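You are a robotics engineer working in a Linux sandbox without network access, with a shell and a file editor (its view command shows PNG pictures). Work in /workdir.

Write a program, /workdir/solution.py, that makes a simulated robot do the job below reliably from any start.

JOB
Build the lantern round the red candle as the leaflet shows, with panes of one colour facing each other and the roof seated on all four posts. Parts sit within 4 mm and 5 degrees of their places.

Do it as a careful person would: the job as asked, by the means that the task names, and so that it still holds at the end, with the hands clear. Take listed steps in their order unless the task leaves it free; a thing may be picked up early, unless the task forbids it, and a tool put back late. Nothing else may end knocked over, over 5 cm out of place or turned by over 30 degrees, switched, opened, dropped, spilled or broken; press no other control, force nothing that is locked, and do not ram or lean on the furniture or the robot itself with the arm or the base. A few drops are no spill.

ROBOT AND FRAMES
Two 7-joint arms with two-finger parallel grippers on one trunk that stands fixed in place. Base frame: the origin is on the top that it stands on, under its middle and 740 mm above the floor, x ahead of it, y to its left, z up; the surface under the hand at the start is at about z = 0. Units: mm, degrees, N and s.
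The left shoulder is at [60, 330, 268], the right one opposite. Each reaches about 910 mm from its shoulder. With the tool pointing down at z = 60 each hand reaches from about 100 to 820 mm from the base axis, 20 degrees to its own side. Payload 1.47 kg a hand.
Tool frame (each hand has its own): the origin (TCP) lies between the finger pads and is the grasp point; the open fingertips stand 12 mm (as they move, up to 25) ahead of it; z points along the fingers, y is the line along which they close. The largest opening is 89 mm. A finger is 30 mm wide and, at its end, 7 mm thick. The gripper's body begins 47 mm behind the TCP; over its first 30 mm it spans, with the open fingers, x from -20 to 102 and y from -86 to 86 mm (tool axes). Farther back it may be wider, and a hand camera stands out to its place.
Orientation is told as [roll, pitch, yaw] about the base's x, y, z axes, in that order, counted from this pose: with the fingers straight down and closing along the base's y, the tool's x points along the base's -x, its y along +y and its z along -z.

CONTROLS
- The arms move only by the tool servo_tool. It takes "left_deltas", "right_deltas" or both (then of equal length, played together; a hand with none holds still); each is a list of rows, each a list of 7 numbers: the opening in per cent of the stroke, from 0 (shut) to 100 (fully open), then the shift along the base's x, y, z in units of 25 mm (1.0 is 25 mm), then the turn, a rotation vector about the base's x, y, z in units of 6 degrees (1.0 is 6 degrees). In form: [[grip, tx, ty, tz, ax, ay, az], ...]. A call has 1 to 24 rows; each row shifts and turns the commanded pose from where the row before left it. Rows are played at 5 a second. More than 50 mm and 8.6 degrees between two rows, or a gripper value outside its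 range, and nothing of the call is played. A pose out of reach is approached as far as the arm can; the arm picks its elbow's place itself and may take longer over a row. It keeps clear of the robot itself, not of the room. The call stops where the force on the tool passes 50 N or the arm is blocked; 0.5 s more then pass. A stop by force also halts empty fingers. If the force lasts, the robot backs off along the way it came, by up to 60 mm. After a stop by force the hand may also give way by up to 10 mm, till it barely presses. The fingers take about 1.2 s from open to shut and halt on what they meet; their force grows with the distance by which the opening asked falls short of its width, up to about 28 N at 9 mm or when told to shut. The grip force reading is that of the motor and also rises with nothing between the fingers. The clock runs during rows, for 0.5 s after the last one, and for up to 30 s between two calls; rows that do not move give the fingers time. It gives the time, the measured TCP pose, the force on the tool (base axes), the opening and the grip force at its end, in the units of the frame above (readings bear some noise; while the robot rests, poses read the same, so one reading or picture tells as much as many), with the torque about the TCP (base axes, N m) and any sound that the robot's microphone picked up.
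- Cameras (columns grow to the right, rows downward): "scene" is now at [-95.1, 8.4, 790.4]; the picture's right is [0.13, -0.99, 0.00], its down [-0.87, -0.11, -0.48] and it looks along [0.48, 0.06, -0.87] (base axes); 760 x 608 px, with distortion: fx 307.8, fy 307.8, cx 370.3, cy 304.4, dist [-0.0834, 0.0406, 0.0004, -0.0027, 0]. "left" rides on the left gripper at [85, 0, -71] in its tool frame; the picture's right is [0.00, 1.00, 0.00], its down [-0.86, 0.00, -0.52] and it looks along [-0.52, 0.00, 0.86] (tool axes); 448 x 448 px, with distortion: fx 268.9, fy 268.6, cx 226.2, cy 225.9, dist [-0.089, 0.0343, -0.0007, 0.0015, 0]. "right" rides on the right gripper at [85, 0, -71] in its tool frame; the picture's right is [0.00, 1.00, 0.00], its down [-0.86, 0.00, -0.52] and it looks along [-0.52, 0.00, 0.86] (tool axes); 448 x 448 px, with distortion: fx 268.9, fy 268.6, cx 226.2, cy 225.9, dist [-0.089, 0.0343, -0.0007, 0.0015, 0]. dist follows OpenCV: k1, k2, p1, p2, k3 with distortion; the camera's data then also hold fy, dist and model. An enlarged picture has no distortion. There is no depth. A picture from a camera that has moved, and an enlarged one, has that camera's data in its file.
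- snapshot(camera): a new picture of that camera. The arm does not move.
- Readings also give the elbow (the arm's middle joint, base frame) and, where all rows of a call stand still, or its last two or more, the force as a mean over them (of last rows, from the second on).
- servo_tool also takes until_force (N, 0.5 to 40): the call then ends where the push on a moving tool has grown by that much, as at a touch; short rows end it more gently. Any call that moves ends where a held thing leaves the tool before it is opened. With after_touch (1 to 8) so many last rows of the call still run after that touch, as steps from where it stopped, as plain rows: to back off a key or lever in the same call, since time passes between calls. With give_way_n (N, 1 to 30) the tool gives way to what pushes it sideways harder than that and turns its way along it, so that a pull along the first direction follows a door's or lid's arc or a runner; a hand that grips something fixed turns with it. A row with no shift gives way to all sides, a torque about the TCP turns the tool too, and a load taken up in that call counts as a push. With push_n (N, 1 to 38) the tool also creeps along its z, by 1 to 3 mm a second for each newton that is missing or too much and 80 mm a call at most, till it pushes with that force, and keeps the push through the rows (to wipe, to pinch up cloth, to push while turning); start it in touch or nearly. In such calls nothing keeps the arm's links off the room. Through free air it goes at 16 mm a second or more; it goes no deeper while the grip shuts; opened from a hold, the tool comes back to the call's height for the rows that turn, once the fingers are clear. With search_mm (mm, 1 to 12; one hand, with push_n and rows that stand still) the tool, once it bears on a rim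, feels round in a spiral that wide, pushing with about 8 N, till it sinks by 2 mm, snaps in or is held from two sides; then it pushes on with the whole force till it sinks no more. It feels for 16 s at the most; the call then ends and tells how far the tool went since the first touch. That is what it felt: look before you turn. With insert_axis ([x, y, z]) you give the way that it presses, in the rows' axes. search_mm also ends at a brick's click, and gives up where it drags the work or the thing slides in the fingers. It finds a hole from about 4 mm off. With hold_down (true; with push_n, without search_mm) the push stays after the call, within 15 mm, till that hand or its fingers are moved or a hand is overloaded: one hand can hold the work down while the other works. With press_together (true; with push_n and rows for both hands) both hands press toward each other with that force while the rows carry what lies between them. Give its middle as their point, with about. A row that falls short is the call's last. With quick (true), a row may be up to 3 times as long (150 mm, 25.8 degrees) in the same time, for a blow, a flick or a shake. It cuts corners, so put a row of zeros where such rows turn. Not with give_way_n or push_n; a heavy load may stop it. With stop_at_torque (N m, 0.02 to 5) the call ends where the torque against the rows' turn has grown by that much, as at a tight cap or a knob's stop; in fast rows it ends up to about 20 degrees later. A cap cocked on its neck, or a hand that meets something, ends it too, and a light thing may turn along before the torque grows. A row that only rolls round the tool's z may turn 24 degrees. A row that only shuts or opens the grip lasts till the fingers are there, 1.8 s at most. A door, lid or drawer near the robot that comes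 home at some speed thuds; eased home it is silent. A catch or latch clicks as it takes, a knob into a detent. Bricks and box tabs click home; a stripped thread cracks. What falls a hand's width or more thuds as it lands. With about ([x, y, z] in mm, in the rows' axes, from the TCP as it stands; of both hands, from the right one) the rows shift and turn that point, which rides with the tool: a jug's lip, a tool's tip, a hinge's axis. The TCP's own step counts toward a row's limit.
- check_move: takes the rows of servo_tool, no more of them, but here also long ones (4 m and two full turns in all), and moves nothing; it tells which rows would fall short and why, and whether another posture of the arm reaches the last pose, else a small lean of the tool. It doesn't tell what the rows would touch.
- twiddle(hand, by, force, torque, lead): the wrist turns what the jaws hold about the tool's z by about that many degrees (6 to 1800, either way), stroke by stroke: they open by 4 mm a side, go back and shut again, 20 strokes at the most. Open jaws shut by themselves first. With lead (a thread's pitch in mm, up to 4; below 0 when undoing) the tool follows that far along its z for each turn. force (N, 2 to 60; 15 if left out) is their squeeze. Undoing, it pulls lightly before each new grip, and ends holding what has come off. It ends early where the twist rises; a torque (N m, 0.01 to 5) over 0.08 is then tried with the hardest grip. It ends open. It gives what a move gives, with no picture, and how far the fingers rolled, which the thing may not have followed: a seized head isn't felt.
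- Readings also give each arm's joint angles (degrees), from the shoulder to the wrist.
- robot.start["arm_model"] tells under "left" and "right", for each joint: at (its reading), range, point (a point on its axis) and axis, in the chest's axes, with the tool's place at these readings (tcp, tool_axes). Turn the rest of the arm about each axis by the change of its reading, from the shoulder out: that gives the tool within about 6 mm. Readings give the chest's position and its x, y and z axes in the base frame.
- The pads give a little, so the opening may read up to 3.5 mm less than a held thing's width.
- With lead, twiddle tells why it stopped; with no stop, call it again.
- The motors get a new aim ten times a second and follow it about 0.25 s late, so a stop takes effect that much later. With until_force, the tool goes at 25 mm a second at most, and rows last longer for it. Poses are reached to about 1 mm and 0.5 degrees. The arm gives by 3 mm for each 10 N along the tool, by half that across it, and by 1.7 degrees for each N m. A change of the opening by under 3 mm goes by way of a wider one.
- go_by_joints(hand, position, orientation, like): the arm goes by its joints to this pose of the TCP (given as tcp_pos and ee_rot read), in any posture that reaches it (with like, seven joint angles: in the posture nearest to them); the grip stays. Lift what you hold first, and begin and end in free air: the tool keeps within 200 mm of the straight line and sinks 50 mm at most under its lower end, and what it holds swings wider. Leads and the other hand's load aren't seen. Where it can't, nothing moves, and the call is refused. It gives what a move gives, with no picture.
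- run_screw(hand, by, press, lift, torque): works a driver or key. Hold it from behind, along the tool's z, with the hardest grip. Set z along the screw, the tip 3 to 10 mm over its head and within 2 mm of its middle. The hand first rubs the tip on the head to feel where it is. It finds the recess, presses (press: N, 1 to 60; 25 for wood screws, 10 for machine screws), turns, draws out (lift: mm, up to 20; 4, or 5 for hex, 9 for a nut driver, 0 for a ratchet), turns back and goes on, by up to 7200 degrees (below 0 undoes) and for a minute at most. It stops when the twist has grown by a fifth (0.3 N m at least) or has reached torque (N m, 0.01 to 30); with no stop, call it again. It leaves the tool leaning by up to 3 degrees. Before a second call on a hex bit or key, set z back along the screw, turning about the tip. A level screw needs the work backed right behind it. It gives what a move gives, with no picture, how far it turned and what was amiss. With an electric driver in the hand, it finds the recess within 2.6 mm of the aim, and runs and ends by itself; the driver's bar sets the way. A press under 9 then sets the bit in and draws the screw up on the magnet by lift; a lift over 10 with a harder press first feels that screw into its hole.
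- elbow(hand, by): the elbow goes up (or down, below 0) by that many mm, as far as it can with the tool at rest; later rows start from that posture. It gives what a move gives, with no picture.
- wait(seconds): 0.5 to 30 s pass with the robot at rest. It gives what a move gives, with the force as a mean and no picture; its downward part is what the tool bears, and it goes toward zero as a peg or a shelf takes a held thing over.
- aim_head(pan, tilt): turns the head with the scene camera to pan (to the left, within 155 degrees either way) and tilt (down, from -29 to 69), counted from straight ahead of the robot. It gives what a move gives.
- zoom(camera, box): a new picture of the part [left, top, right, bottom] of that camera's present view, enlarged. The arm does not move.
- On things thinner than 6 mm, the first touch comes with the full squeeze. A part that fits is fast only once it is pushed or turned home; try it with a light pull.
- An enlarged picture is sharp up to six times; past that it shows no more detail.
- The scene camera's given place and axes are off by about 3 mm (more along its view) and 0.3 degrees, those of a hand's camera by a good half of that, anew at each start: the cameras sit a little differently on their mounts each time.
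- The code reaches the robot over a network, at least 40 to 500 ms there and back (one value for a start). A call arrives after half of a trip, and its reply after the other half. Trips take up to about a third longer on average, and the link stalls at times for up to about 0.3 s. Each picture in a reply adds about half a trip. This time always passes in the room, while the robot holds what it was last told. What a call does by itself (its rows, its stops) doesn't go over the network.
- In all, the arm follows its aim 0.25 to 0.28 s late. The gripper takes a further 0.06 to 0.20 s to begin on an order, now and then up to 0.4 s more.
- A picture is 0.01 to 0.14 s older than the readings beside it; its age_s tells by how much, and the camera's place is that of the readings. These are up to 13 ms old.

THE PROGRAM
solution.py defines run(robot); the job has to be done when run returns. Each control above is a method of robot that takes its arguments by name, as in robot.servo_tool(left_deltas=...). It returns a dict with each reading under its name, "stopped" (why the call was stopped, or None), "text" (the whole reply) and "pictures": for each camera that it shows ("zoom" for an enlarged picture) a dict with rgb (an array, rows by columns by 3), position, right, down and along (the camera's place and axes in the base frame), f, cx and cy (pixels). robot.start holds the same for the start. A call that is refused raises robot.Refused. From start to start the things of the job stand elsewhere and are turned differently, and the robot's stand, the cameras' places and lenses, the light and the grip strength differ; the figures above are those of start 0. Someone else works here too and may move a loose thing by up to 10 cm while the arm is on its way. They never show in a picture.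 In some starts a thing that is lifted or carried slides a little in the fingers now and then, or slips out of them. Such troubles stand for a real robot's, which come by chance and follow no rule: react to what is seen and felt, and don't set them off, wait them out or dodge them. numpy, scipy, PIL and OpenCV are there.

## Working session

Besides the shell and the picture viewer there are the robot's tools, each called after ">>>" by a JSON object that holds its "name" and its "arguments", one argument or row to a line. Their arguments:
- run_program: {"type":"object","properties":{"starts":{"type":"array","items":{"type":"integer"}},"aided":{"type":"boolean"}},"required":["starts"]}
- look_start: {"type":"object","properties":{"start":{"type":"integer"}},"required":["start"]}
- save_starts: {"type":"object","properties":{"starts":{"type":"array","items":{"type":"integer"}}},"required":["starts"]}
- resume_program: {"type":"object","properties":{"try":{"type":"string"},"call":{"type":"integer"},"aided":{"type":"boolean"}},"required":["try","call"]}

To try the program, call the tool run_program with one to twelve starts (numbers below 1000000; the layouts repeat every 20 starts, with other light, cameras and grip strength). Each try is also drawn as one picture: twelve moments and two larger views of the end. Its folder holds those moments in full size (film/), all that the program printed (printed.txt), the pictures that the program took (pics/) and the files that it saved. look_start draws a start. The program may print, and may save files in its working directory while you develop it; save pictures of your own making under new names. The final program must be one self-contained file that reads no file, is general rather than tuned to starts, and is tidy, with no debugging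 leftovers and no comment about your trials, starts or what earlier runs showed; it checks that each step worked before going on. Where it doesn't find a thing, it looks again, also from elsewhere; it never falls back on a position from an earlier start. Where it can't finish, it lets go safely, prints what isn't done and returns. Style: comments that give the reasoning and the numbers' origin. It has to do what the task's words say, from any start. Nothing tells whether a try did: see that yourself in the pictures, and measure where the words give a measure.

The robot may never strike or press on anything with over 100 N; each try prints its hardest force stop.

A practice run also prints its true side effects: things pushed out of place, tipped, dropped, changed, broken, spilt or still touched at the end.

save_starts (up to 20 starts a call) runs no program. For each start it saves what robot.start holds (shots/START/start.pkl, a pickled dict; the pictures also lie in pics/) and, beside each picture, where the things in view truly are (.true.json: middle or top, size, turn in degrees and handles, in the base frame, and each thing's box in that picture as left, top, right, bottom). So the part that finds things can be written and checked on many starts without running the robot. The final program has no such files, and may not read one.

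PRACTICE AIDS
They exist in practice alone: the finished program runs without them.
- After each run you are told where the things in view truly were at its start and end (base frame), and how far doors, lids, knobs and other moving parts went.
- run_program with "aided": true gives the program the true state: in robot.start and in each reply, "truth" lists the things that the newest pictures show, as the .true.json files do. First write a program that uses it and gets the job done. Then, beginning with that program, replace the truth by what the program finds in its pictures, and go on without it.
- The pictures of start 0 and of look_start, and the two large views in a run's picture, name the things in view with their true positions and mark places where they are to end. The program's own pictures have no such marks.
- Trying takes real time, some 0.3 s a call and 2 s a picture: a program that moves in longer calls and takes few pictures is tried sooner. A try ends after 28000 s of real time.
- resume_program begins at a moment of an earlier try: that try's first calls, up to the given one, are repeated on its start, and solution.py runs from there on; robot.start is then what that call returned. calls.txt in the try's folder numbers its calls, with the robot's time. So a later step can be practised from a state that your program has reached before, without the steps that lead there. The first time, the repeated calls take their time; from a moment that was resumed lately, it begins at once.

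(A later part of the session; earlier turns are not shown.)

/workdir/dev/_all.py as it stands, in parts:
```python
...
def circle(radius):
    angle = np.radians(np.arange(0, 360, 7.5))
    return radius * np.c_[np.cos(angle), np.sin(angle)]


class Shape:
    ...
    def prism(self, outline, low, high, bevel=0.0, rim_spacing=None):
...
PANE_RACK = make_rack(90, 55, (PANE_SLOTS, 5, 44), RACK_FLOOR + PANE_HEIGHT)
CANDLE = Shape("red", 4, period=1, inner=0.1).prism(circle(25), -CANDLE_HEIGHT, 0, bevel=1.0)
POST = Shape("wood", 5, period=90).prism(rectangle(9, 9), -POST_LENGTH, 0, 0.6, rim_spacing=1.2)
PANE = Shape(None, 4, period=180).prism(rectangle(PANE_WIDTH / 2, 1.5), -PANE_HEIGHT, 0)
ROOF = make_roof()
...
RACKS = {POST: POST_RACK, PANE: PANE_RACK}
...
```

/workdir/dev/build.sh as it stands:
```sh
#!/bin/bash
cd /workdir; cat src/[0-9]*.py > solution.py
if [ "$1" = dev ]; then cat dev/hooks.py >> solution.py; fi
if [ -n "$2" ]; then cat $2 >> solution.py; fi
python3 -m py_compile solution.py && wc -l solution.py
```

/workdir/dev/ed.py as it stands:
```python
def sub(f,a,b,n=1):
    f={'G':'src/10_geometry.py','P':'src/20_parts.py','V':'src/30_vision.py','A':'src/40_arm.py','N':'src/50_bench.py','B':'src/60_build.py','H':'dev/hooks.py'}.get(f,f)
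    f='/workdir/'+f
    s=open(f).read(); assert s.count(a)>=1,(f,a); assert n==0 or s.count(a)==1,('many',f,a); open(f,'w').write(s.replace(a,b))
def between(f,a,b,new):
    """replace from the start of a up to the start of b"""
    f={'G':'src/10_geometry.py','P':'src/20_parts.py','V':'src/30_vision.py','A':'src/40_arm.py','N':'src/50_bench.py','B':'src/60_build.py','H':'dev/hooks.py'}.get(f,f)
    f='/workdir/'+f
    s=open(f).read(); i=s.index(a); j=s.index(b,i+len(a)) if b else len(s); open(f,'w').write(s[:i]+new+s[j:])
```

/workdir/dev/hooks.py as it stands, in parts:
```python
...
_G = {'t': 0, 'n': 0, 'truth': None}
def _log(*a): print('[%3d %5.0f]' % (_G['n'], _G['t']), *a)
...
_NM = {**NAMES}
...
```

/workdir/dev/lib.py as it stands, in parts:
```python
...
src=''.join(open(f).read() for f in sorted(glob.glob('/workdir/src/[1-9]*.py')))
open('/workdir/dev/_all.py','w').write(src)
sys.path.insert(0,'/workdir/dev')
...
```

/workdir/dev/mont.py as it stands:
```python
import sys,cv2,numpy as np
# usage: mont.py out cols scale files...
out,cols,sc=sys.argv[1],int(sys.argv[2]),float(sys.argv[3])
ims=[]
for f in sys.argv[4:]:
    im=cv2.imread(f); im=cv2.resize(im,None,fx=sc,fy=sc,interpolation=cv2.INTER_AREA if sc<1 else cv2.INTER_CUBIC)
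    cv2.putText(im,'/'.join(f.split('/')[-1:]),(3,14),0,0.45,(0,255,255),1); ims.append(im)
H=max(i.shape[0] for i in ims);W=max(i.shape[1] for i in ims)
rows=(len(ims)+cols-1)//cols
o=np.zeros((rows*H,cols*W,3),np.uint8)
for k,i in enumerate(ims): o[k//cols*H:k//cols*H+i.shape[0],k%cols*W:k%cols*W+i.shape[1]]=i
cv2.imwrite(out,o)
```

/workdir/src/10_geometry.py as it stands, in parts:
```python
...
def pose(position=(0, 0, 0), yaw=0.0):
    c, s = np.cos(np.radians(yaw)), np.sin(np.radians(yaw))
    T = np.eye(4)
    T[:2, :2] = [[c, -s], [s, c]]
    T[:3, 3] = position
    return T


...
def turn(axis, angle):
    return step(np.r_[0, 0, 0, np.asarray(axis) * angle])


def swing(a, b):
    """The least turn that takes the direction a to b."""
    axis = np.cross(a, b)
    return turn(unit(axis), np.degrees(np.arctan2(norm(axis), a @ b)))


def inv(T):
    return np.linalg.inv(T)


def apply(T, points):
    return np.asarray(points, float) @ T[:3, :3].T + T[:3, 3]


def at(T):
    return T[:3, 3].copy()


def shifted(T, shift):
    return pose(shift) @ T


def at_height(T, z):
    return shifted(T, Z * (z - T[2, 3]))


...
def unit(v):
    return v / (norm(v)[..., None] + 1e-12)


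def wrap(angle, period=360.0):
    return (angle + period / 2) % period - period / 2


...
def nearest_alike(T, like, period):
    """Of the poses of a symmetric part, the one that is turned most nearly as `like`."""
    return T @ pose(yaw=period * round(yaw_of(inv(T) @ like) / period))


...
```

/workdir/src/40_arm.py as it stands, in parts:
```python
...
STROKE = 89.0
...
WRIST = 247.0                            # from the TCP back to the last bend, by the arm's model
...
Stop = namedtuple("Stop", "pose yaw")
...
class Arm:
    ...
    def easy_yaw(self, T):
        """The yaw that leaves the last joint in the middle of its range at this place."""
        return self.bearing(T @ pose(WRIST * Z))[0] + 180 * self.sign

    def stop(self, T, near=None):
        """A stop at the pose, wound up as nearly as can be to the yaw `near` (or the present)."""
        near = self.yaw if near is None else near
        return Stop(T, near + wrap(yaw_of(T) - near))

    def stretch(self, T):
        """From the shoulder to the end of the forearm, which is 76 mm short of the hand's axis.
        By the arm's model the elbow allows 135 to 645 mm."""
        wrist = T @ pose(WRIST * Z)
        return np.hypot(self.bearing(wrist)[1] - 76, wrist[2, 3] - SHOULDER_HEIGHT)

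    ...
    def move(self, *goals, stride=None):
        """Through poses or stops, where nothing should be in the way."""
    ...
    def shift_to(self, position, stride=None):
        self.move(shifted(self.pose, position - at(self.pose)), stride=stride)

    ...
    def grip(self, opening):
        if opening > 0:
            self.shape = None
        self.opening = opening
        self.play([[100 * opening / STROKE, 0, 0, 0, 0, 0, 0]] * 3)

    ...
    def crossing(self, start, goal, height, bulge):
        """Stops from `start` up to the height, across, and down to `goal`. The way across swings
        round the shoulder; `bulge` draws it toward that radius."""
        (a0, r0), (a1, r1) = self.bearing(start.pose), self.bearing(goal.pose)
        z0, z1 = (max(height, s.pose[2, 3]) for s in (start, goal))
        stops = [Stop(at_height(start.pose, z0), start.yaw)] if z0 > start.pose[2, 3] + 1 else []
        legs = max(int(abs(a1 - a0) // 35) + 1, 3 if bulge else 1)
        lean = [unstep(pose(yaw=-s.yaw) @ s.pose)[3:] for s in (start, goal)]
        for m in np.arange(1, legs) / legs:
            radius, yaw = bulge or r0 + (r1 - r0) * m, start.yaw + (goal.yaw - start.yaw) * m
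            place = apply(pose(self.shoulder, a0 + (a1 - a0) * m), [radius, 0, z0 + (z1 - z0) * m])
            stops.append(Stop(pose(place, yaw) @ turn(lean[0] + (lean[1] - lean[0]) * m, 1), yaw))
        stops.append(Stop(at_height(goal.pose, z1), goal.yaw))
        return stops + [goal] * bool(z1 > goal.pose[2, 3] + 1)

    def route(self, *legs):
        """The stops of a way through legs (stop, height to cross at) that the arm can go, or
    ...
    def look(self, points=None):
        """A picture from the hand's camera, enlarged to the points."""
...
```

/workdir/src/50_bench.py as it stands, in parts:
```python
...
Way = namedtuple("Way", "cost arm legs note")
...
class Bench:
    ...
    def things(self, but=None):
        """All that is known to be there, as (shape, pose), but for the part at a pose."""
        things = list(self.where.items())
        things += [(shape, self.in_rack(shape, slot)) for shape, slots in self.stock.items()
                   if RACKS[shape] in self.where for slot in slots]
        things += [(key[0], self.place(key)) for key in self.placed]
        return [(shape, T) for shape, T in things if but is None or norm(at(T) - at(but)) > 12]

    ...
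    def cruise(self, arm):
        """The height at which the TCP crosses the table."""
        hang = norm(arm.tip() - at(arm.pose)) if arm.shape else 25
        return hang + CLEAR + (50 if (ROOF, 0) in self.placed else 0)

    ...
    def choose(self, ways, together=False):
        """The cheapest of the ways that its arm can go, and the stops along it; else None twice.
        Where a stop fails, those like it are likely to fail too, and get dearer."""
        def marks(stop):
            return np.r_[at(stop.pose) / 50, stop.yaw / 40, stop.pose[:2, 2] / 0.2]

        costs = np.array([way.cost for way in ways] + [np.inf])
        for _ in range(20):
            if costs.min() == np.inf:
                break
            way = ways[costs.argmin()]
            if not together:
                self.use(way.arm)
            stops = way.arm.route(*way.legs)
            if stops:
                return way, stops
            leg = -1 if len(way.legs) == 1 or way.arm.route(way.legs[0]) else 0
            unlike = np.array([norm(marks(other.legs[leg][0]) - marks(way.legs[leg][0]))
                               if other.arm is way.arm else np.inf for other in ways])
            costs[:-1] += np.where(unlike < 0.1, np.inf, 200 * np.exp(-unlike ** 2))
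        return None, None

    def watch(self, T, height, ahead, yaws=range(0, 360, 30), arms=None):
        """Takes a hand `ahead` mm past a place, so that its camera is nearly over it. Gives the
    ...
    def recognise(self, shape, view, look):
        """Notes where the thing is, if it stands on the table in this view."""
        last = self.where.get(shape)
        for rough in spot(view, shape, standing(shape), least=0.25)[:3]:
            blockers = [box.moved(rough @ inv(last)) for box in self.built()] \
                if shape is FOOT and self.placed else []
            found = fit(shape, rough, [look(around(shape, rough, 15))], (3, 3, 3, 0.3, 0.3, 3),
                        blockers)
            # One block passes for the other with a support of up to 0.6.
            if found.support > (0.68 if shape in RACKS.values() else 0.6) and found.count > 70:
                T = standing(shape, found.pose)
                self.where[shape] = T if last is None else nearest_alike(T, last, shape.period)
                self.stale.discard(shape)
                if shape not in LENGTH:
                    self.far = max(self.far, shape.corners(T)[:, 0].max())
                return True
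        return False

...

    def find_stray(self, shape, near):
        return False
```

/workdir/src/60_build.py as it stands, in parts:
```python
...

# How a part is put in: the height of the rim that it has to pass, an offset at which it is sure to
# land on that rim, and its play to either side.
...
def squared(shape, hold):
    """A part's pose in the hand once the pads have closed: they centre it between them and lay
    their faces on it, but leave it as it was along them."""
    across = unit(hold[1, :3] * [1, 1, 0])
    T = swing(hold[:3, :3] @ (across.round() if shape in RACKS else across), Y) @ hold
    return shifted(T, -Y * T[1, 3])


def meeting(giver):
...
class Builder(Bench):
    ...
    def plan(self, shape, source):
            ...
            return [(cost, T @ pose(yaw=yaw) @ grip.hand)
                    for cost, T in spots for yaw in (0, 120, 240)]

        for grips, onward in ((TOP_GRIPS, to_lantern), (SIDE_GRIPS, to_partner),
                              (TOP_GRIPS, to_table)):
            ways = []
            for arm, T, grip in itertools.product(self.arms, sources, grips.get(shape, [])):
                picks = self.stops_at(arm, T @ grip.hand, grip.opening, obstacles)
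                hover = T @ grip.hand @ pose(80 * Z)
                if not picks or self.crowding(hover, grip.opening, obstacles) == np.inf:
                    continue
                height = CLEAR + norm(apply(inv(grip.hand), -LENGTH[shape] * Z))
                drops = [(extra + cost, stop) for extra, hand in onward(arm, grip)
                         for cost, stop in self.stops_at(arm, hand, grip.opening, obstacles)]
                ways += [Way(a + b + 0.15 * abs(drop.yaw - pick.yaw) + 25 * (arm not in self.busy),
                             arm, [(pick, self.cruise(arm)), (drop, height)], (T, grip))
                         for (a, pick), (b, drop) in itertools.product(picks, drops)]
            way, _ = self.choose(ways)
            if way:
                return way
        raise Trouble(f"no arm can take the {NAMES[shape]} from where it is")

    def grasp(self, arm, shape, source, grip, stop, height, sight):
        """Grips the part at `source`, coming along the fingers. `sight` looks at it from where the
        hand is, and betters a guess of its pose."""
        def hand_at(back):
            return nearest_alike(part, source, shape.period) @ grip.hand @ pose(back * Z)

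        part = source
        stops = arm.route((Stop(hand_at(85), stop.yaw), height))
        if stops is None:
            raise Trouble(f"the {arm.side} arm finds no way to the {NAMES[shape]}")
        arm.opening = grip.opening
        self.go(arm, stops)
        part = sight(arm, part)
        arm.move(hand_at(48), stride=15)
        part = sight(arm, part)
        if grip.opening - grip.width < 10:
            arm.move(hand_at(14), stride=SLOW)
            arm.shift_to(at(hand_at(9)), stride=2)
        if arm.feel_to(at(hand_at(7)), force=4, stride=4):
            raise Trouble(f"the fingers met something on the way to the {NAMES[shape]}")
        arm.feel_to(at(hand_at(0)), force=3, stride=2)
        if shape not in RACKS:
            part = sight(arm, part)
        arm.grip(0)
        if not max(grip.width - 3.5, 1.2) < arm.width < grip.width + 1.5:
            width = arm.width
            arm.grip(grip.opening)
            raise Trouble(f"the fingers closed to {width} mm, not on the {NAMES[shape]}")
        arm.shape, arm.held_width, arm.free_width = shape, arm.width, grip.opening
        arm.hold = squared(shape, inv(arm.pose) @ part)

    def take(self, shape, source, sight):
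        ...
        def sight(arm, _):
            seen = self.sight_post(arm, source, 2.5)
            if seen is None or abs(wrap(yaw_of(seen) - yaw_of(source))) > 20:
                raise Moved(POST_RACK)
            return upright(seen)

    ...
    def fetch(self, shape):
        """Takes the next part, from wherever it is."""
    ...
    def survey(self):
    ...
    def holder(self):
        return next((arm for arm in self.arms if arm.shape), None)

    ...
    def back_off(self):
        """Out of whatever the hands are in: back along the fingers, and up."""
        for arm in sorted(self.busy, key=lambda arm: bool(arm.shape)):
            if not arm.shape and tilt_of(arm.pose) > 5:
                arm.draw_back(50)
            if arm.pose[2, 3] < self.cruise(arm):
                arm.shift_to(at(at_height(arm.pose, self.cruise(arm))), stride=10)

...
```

```bash
cd /workdir; grep "^\[ *[0-9] \|^\[ [1-4][0-9] " runs/018_start17/log.txt | grep "calibrate\|chk" | cut -c1-130 | head -34; echo; awk '/^\[(29[0-9]|3[0-3][0-9]|34[0-4]) /' runs/018_start17/log.txt | grep -v "fit <gen" | cut -c1-150 | head -40; ls runs/018_start4/fit_14[58]*
```

```text
[ 14    21]   fit calibrate foot s0.90 n305 d [-0.99 -2.07  0.67  0.13  0.02  0.05] at [ 81.8 148.4   0.7] 66.2
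[ 14    21]   fit calibrate foot s0.90 n305 d [-0.    0.01  0.02  0.08  0.02 -0.01] at [ 81.8 148.4   0.7] 66.2
[ 15    21]   chk right : row 1 (row 1: the arm would meet the other arm; short by 121.0 mm and 0.0 degrees; no clear posture reac
[ 16    21]   chk right : row 1 (row 1: the arm would meet the other arm; short by 121.0 mm and 0.0 degrees; no clear posture reac
[ 17    21]   chk right : row 1 (row 1: the arm would meet the other arm; short by 121.0 mm and 0.0 degrees; no clear posture reac
[ 18    21]   chk right : row 1 (row 1: the arm would meet the other arm; short by 121.0 mm and 0.0 degrees; no clear posture reac
[ 19    21]   chk right : row 1 (row 1: the arm would meet the other arm; short by 115.0 mm and 79.0 degrees; another posture of t
[ 20    21]   chk right : row 1 (row 1: the arm would meet the other arm; short by 115.0 mm and 79.0 degrees; another posture of t
[ 21    21]   chk right : row 1 (row 1: the arm would meet the other arm; short by 115.0 mm and 79.0 degrees; another posture of t
[ 22    21]   chk right : row 1 (row 1: the arm would meet the other arm; short by 115.0 mm and 79.0 degrees; another posture of t
[ 23    21]   chk right : row 1 (row 1: the arm would meet the other arm; short by 51.0 mm and 83.0 degrees; no clear posture reac
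[ 24    21]   chk right : row 1 (row 1: the arm would meet the other arm; short by 51.0 mm and 83.0 degrees; no clear posture reac
[ 25    21]   chk right : row 1 (row 1: the arm would meet the other arm; short by 51.0 mm and 83.0 degrees; no clear posture reac
[ 26    21]   chk right : row 1 (row 1: the arm would meet the other arm; short by 51.0 mm and 83.0 degrees; no clear posture reac
[ 27    21]   chk right : row 1, 2 (row 1: the arm would meet the other arm; short by 37.0 mm and 82.0 degrees; no clear posture r
[ 28    21]   chk right : row 1, 2 (row 1: the arm would meet the other arm; short by 37.0 mm and 82.0 degrees; no clear posture r
[ 29    21]   chk right : row 1, 2 (row 1: the arm would meet the other arm; short by 37.0 mm and 82.0 degrees; no clear posture r
[ 30    21]   chk right : row 1, 2 (row 1: the arm would meet the other arm; short by 37.0 mm and 82.0 degrees; no clear posture r
[ 31    21]   chk right : row 1, 2 (row 1: the arm would meet the other arm; short by 57.0 mm and 82.0 degrees; another posture of
[ 32    21]   chk right : row 1, 2 (row 1: the arm would meet the other arm; short by 57.0 mm and 82.0 degrees; another posture of
[ 33    21]   chk right : row 1, 2 (row 1: the arm would meet the other arm; short by 57.0 mm and 82.0 degrees; another posture of
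[ 34    21]   chk right : row 1, 2 (row 1: the arm would meet the other arm; short by 57.0 mm and 82.0 degrees; another posture of
[ 35    21]   chk right : row 1, 2, 3 (row 1: the arm would meet the other arm; short by 20.0 mm and 69.0 degrees; no clear postur
[ 36    21]   chk right : row 1, 2, 3 (row 1: the arm would meet the other arm; short by 20.0 mm and 69.0 degrees; no clear postur
[ 37    21]   chk right : row 1, 2, 3 (row 1: the arm would meet the other arm; short by 20.0 mm and 69.0 degrees; no clear postur
[ 38    21]   chk right : row 1, 2, 3 (row 1: the arm would meet the other arm; short by 20.0 mm and 69.0 degrees; no clear postur
[ 39    21]   chk right : row 1, 2 (row 1: the arm would meet the other arm; short by 58.0 mm and 60.0 degrees; another posture of
[ 40    21]   chk right : row 1, 2 (row 1: the arm would meet the other arm; short by 58.0 mm and 60.0 degrees; another posture of
[ 41    21]   chk right : row 1, 2 (row 1: the arm would meet the other arm; short by 58.0 mm and 60.0 degrees; another posture of
[ 42    21]   chk right : row 1, 2 (row 1: the arm would meet the other arm; short by 58.0 mm and 60.0 degrees; another posture of
[ 45    29]   fit calibrate foot s1.00 n246 d [-0.01 -0.3   1.01  0.04 -0.04  0.02] at [ 82.1 148.3   1. ] 66.3
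[ 45    29]   fit calibrate foot s1.00 n246 d [ 0.01  0.01  0.01  0.04 -0.05  0.  ] at [ 82.1 148.3   1. ] 66.3
[ 46    29]   chk right : row 1 (row 1: the arm would meet the other arm; short by 20.0 mm and 19.0 degrees; no clear posture reac
[ 47    29]   chk right : row 1 (row 1: the arm would meet the other arm; short by 20.0 mm and 19.0 degrees; no clear posture reac

[290   394]   enter True [ 0.18  0.44 -4.97] F [ 0.  -0.3 -0.5]
[291   397]   set_down True [-0.24  0.15  0.53] F [-0.3  1.   0.1]
[291   397]   let go post top at [ 57.9  211.75 158.53] on foot [ 48.68  47.72 158.53] tilt 0.2 F [-0.3  1.   0.1]
[294   401]   fit is_seated post s0.95 n114 d [-1.61 -0.19 -0.42 -0.09 -0.24 -0.09] at [ 57.8 212.8 157.6] -113.8
[295   401]   fit sight_post post s0.93 n70 d [ 0.37 -0.07  0.39  0.1  -0.25  0.01] at [ 57.6 212.5 158. ] -113.8
[295   401]   seated True
[295   401] >> fetch_pane
[295   401] >> park
[300   411]   fit refresh pane block s0.72 n164 d [-2.59 -0.38  0.    0.   -0.   -0.05] at [ 388.4 -178.6    0. ] 113.4
[301   411]   panes {0: 'amber', 1: 'frosted', 2: 'frosted', 3: 'amber'}
[301   411] >> park
[304   416]   chk left : row 7 (row 7: the arm is stretched; short by 20.0 mm and 0.0 degrees; another posture of the arm reaches the last pose)
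[305   416]   chk left : row 6 (row 6: the arm is stretched; short by 19.0 mm and 0.0 degrees; another posture of the arm reaches the last pose)
[306   416]   chk left : row 6 (row 6: the arm is stretched; short by 20.0 mm and 0.0 degrees; another posture of the arm reaches the last pose)
[307   416]   chk left : row 7 (row 7: the arm is stretched; short by 20.0 mm and 0.0 degrees; another posture of the arm reaches the last pose)
[309   416]   chk left : row 7 (row 7: the arm is stretched; short by 11.0 mm and 0.0 degrees; another posture of the arm reaches the last pose)
[310   416]   chk left : row 6 (row 6: the arm is stretched; short by 11.0 mm and 0.0 degrees; another posture of the arm reaches the last pose)
[311   416]   chk left : row 6 (row 6: the arm is stretched; short by 12.0 mm and 0.0 degrees; another posture of the arm reaches the last pose)
[312   416]   chk left : row 7 (row 7: the arm is stretched; short by 17.0 mm and 0.0 degrees; another posture of the arm reaches the last pose)
[314   416]   chk left : row 7 (row 7: the arm is stretched; short by 11.0 mm and 0.0 degrees; another posture of the arm reaches the last pose)
[315   416]   chk left : row 6 (row 6: the arm is stretched; short by 11.0 mm and 0.0 degrees; another posture of the arm reaches the last pose)
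[316   416]   chk left : row 6 (row 6: the arm is stretched; short by 12.0 mm and 0.0 degrees; another posture of the arm reaches the last pose)
[317   416]   chk left : row 7 (row 7: the arm is stretched; short by 17.0 mm and 0.0 degrees; another posture of the arm reaches the last pose)
[319   416]   chk left : row 7 (row 7: the arm is stretched; short by 20.0 mm and 0.0 degrees; another posture of the arm reaches the last pose)
[320   416]   chk left : row 6 (row 6: the arm is stretched; short by 19.0 mm and 0.0 degrees; another posture of the arm reaches the last pose)
[321   416]   chk left : row 6 (row 6: the arm is stretched; short by 20.0 mm and 0.0 degrees; another posture of the arm reaches the last pose)
[322   416]   chk left : row 7 (row 7: the arm is stretched; short by 20.0 mm and 0.0 degrees; another posture of the arm reaches the last pose)
[324   416]   chk left : row 7 (row 7: the arm is stretched; short by 11.0 mm and 0.0 degrees; another posture of the arm reaches the last pose)
[325   416]   chk left : row 6 (row 6: the arm is stretched; short by 11.0 mm and 0.0 degrees; another posture of the arm reaches the last pose)
[326   416]   chk left : row 6 (row 6: the arm is stretched; short by 12.0 mm and 0.0 degrees; another posture of the arm reaches the last pose)
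[327   416]   chk left : row 7 (row 7: the arm is stretched; short by 17.0 mm and 0.0 degrees; another posture of the arm reaches the last pose)
[329   416]   chk left : row 7 (row 7: the arm is stretched; short by 20.0 mm and 0.0 degrees; another posture of the arm reaches the last pose)
[330   416]   chk left : row 6 (row 6: the arm is stretched; short by 19.0 mm and 0.0 degrees; another posture of the arm reaches the last pose)
[331   416]   chk left : row 6 (row 6: the arm is stretched; short by 20.0 mm and 0.0 degrees; another posture of the arm reaches the last pose)
[332   416]   chk left : row 7 (row 7: the arm is stretched; short by 20.0 mm and 0.0 degrees; another posture of the arm reaches the last pose)
[334   416]   chk left : row 7 (row 7: the arm is stretched; short by 11.0 mm and 0.0 degrees; another posture of the arm reaches the last pose)
[335   416]   chk left : row 6 (row 6: the arm is stretched; short by 11.0 mm and 0.0 degrees; another posture of the arm reaches the last pose)
[336   416]   chk left : row 6 (row 6: the arm is stretched; short by 12.0 mm and 0.0 degrees; another posture of the arm reaches the last pose)
[337   416]   chk left : row 7 (row 7: the arm is stretched; short by 17.0 mm and 0.0 degrees; another posture of the arm reaches the last pose)
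[339   416]   chk left : row 7, 12 (row 7: the arm is stretched; short by 20.0 mm and 0.0 degrees; another posture of the arm reaches the last pose)
runs/018_start4/fit_145_046_refresh_candle.jpg
runs/018_start4/fit_148_047_refresh_candle.jpg
```

```bash
cd /workdir; python3 dev/mont.py /tmp/m.png 3 1 runs/018_start4/fit_14[58]* $(ls runs/018_start17/fit_07[5-9]*candle* runs/018_start17/fit_08[0-1]*candle* | tail -1)
```

```text
ls: cannot access 'runs/018_start17/fit_08[0-1]*candle*': No such file or directory
```

View /tmp/m.png

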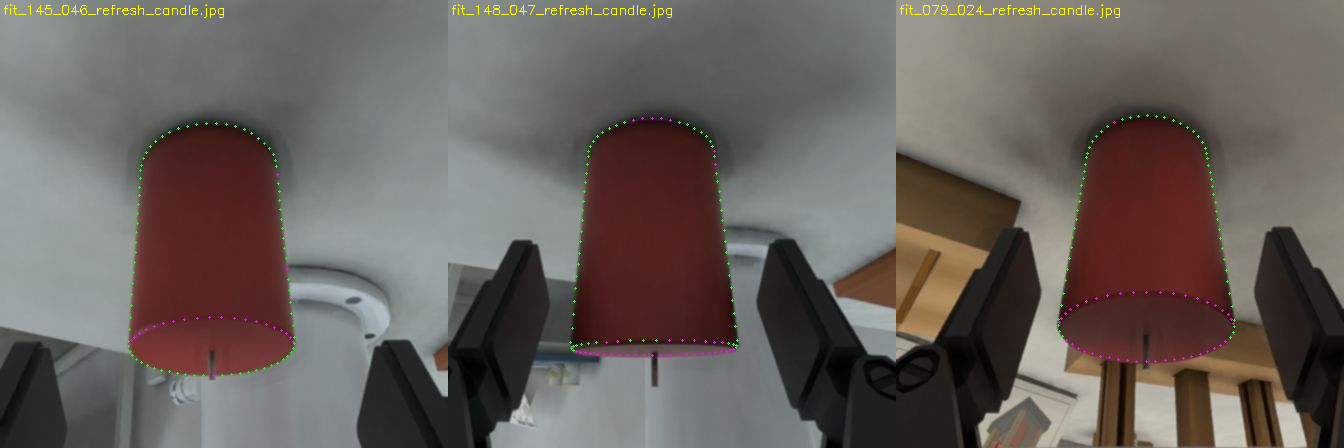

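```bash
cd /workdir; grep -v "fit <gen\|chk\|fit calib" runs/018_start4/log.txt | grep -B9 -A3 "miss" | cut -c1-140 | head -90
```

```text
[275   228] >> install
[276   228]   fit refresh foot s0.96 n186 d [-0.63  0.87 -0.    0.   -0.    0.  ] at [ 402.2 -180.1   -0. ] -4.9
[279   237]   felt [10.44 -0.    5.91]
[280   237]   fit check_hold candle s0.53 n105 d [-0.9  -2.05  0.05  2.16 -0.51  0.  ] at [ 400.6 -180.8  101.1] -5.0
[280   237]   fit check_hold candle s0.32 n96 d [-2.14 -2.48  0.02  1.24 -0.73  0.  ] at [ 401.2 -178.2   99.1] -5.0
[280   237]   fit check_hold candle s0.51 n93 d [ 1.88  5.58 -0.05 -1.1   0.27 -0.01] at [ 402.2 -176.3  103. ] -5.0
[280   237]   fit check_hold candle s0.75 n96 d [-0.71  0.05  0.11  2.99 -1.19 -0.  ] at [ 401.4 -178.1  101.6] -5.0
[280   237]   hold [10.31 -0.65  6.6   6.77 28.6  27.5 ] w 49.6
[281   237]   fit refresh foot s0.95 n274 d [ 0.11 -0.49  0.    0.    0.    0.01] at [ 402.3 -180.6    0. ] -4.9
[285   244]   miss [ 0.13 -0.23] z -1.02 aim [0. 0.]
[289   249]   miss [-0.28 -0.16] z -1.02 aim [-0.2  0.3]
[293   254]   miss [-0.11  0.25] z -0.52 aim [0.2 0.8]
[297   258]   miss [0.88 0.  ] z -0.11 aim [1.2 0.3]
[301   263]   miss [-0.26  0.84] z -0.12 aim [-0.2  1.4]
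[302   264]   enter False [0.43 1.69 3.37] F [ 0.   0.3 -0.5]
[306   272]   felt [10.05 -0.66  6.13]
[307   272]   fit check_hold candle s0.83 n94 d [-0.09  0.28  0.05 -0.29 -0.55  0.  ] at [ 402.5 -179.7  101. ] -4.9
[307   272]   hold [ 9.9  -0.86  6.27  7.36 28.45 27.34] w 49.6
[308   272]   fit refresh foot s0.99 n261 d [-0.08  0.18 -0.    0.    0.   -0.  ] at [ 402.2 -180.4    0. ] -4.9
[313   280]   miss [-0.24 -0.44] z -1.38 aim [0. 0.]
[317   285]   miss [ 0.16 -0.06] z -1.39 aim [0.2 0.4]
[321   290]   miss [-0.25  1.55] z -0.19 aim [-0.1  0.9]
[325   294]   miss [0.56 0.22] z -0.99 aim [1.1 0.1]
[329   300]   miss [-0.48 -0.55] z -2.08 aim [-1.3  0.1]
[333   305]   enter True [-1.13 -0.77 -5.69] F [ 1.7 -0.6 -0.3]
[334   307]   set_down True [-0.81 -0.62  0.13] F [ 0.5 -1.1 -0.1]
[334   307]   let go candle top at [ 401.37 -180.36   86.13] on foot [-0.86 -0.04 86.13] tilt 0.5 F [ 0.5 -1.1 -0.1]
--
[618   711]   feel grasp False lowest 105.45 off [0.21 0.37 0.6 ] F [ 0.   0.8 -0.5]
[619   712]   feel grasp False lowest 98.85 off [-0.09 -0.33  1.  ] F [-0.2  0.  -0.2]
[624   723] >> install
[625   723]   fit refresh foot s0.79 n154 d [ 0.    0.18  0.   -0.   -0.   -0.02] at [ 402.4 -180.5    0. ] -4.9
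[628   730]   felt [0.01 0.   5.07]
[630   730]   fit check_hold pane s0.95 n128 d [-1.75 -1.12  0.11  0.05  0.74 -0.02] at [ 353.  -174.8  285.5] -94.8
[630   730]   hold [-1.74 -1.12  5.18  0.05  0.54 -0.02] w 2.8
[631   730]   fit refresh foot s0.85 n211 d [-0.17 -0.14  0.    0.   -0.    0.01] at [ 402.2 -180.6    0. ] -4.9
[636   736]   enter True [ 0.78 -0.45 -5.78] F [ 0.  -0.1 -1.2]
[638   739]   miss [ 0.42 -0.16] z -0.89 aim [0. 0.]
[641   742]   miss [0.43 0.96] z -0.77 aim [-0.1  0.5]
[644   746]   miss [-0.51 -0.93] z -0.37 aim [-0.3 -0.3]
[647   749]   miss [-0.63  1.36] z -0.38 aim [-0.4  0.2]
[650   753]   enter True [-0.35 -1.61 -4.87] F [ 0.5  0.1 -0.3]
[653   762]   set_down True [-0.28  0.22 -4.84] F [ 0.3 -0.2 -0.5]
[653   762]   let go pane top at [ 354.54 -176.82  162.16] on foot [-47.84  -0.25 162.16] tilt 0.1 F [ 0.3 -0.2 -0.5]
```

```bash
cd /workdir; cat > /tmp/e6.py <<'E'
import sys; sys.path.insert(0,'/workdir/dev')
from ed import *
sub('P','inner=0.1).prism(circle(25)','inner=0.25).prism(circle(25)')
sub('B','''        if shape not in RACKS:
            part = sight(arm, part)
        arm.grip(0)
''','''        arm.grip(0)
''')
sub('B','''        arm.hold = squared(shape, inv(arm.pose) @ part)
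''','''        arm.hold = squared(shape, inv(arm.pose) @ part)
''')
sub('B','''    T = swing(hold[:3, :3] @ (across.round() if shape in RACKS else across), Y) @ hold
''','''    T = swing(hold[:3, :3] @ (across.round() if shape in RACKS else across), Y) @ hold
    if shape is CANDLE:
        T = nearest_alike(T, np.eye(4), shape.period)
''')
sub('B','''                hover = T @ grip.hand @ pose(80 * Z)
''','''                hover = T @ grip.hand @ pose(HOVER * Z)
''')
sub('B','''                ways += [Way(a + b + 0.15 * abs(drop.yaw - pick.yaw) + 25 * (arm not in self.busy),
                             arm, [(pick, self.cruise(arm)), (drop, height)], (T, grip))
''','''                ways += [Way(a + b + 0.15 * abs(drop.yaw - pick.yaw) + 25 * (arm not in self.busy), arm,
                             [(Stop(hover, pick.yaw), self.cruise(arm)), (pick, 0), (drop, height)],
                             (T, grip))
''')
sub('B','Stop(hand_at(85), stop.yaw)','Stop(hand_at(HOVER), stop.yaw)')
sub('B','''# How a part is put in:''','''HOVER = 85.0             # from this far back along the fingers, the hand takes its first close look

# How a part is put in:''')
sub('N','''            leg = -1 if len(way.legs) == 1 or way.arm.route(way.legs[0]) else 0
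''','''            leg = -1 if len(way.legs) == 1 or way.arm.route(*way.legs[:-1]) else -2
''')
sub('N','found.count > 70','found.count > 60')
sub('A','''        stops.append(Stop(at_height(goal.pose, z1), goal.yaw))
        return stops + [goal] * bool(z1 > goal.pose[2, 3] + 1)
''','''        if z1 > goal.pose[2, 3] + 1:
            stops.append(Stop(at_height(goal.pose, z1), goal.yaw))
        return [self.eased(stop) for stop in stops] + [goal]

    def eased(self, stop):
        """The stop, with the hand leaning toward the shoulder if the arm is at full stretch."""
        lean = np.degrees(np.clip(self.stretch(stop.pose) - 615, 0, 45) / WRIST)
        axis = unit(np.cross(Z, self.shoulder - at(stop.pose)))
        return Stop(pose(at(stop.pose)) @ turn(axis, lean) @ shifted(stop.pose, -at(stop.pose)),
                    stop.yaw)
''')
sub('N','''    def find_stray(self, shape, near):
''','''    def scout(self, near):
        """Pictures of the table within 200 mm of a place, from as many of four sides as can be."""
        place = pose(near * [1, 1, 0])
        for arm in self.arms:
            arm.opening = STROKE
        arm = self.watch(place, 380, -45)
        region = apply(place, np.c_[circle(200), np.zeros(48)])
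        views = [arm.look(region)]
        easy = arm.easy_yaw(place)
        for yaw in sorted(easy + wrap(arm.yaw + np.array([90, 180, 270]) - easy)):
            try:
                views.append(self.watch(place, 380, -45, [yaw], [arm]).look(region))
            except Trouble:
                continue
        return views

    def find_stray(self, shape, near):
''')
E
python3 /tmp/e6.py; cat > dev/drops.py <<'E'

def _run0(robot):
    b = Builder(robot); b.survey()
    rng = np.random.default_rng(int(abs(robot.start['left_contact_force'][0] * 1000 + robot.start['left_tcp_pos'][0] * 77)))
    out = []
    for shape in (POST, PANE, CANDLE, ROOF):
        try:
            b.fetch(shape); arm = b.holder()
            up = rng.uniform(70, 135); side = rng.normal(size=3) * [2, 2, 0]
            far = rng.random() < 0.3
            if far:
                arm.shift_to(at(at_height(arm.pose, b.cruise(arm))))
                side = unit((at(b.foot) - at(arm.pose)) * [1, 1, 0]) * rng.uniform(20, 130); up = 0
            arm.shift_to(at(arm.pose) + Z * up + side)
            near = at(arm.pose)
            if shape is CANDLE and rng.random() < 0.7: arm.move(arm.pose @ turn(Y, rng.uniform(10, 35)))
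            arm.grip(arm.free_width)
        except Slipped as s: near = s.place; _log('REAL SLIP')
        except Trouble as t: _log('trouble', t); b.back_off(); continue
        b.back_off()
        views = b.scout(near)
        truth = _G['truth']
        out.append((_NM[shape], near, [v.rec for v in views], [(_NM[s], T) for s, T in b.things()], b.far, truth))
        _pk.dump(out, open('drops.pkl', 'wb'))
E
dev/build.sh dev dev/drops.py
```

```text
1937 solution.py
```

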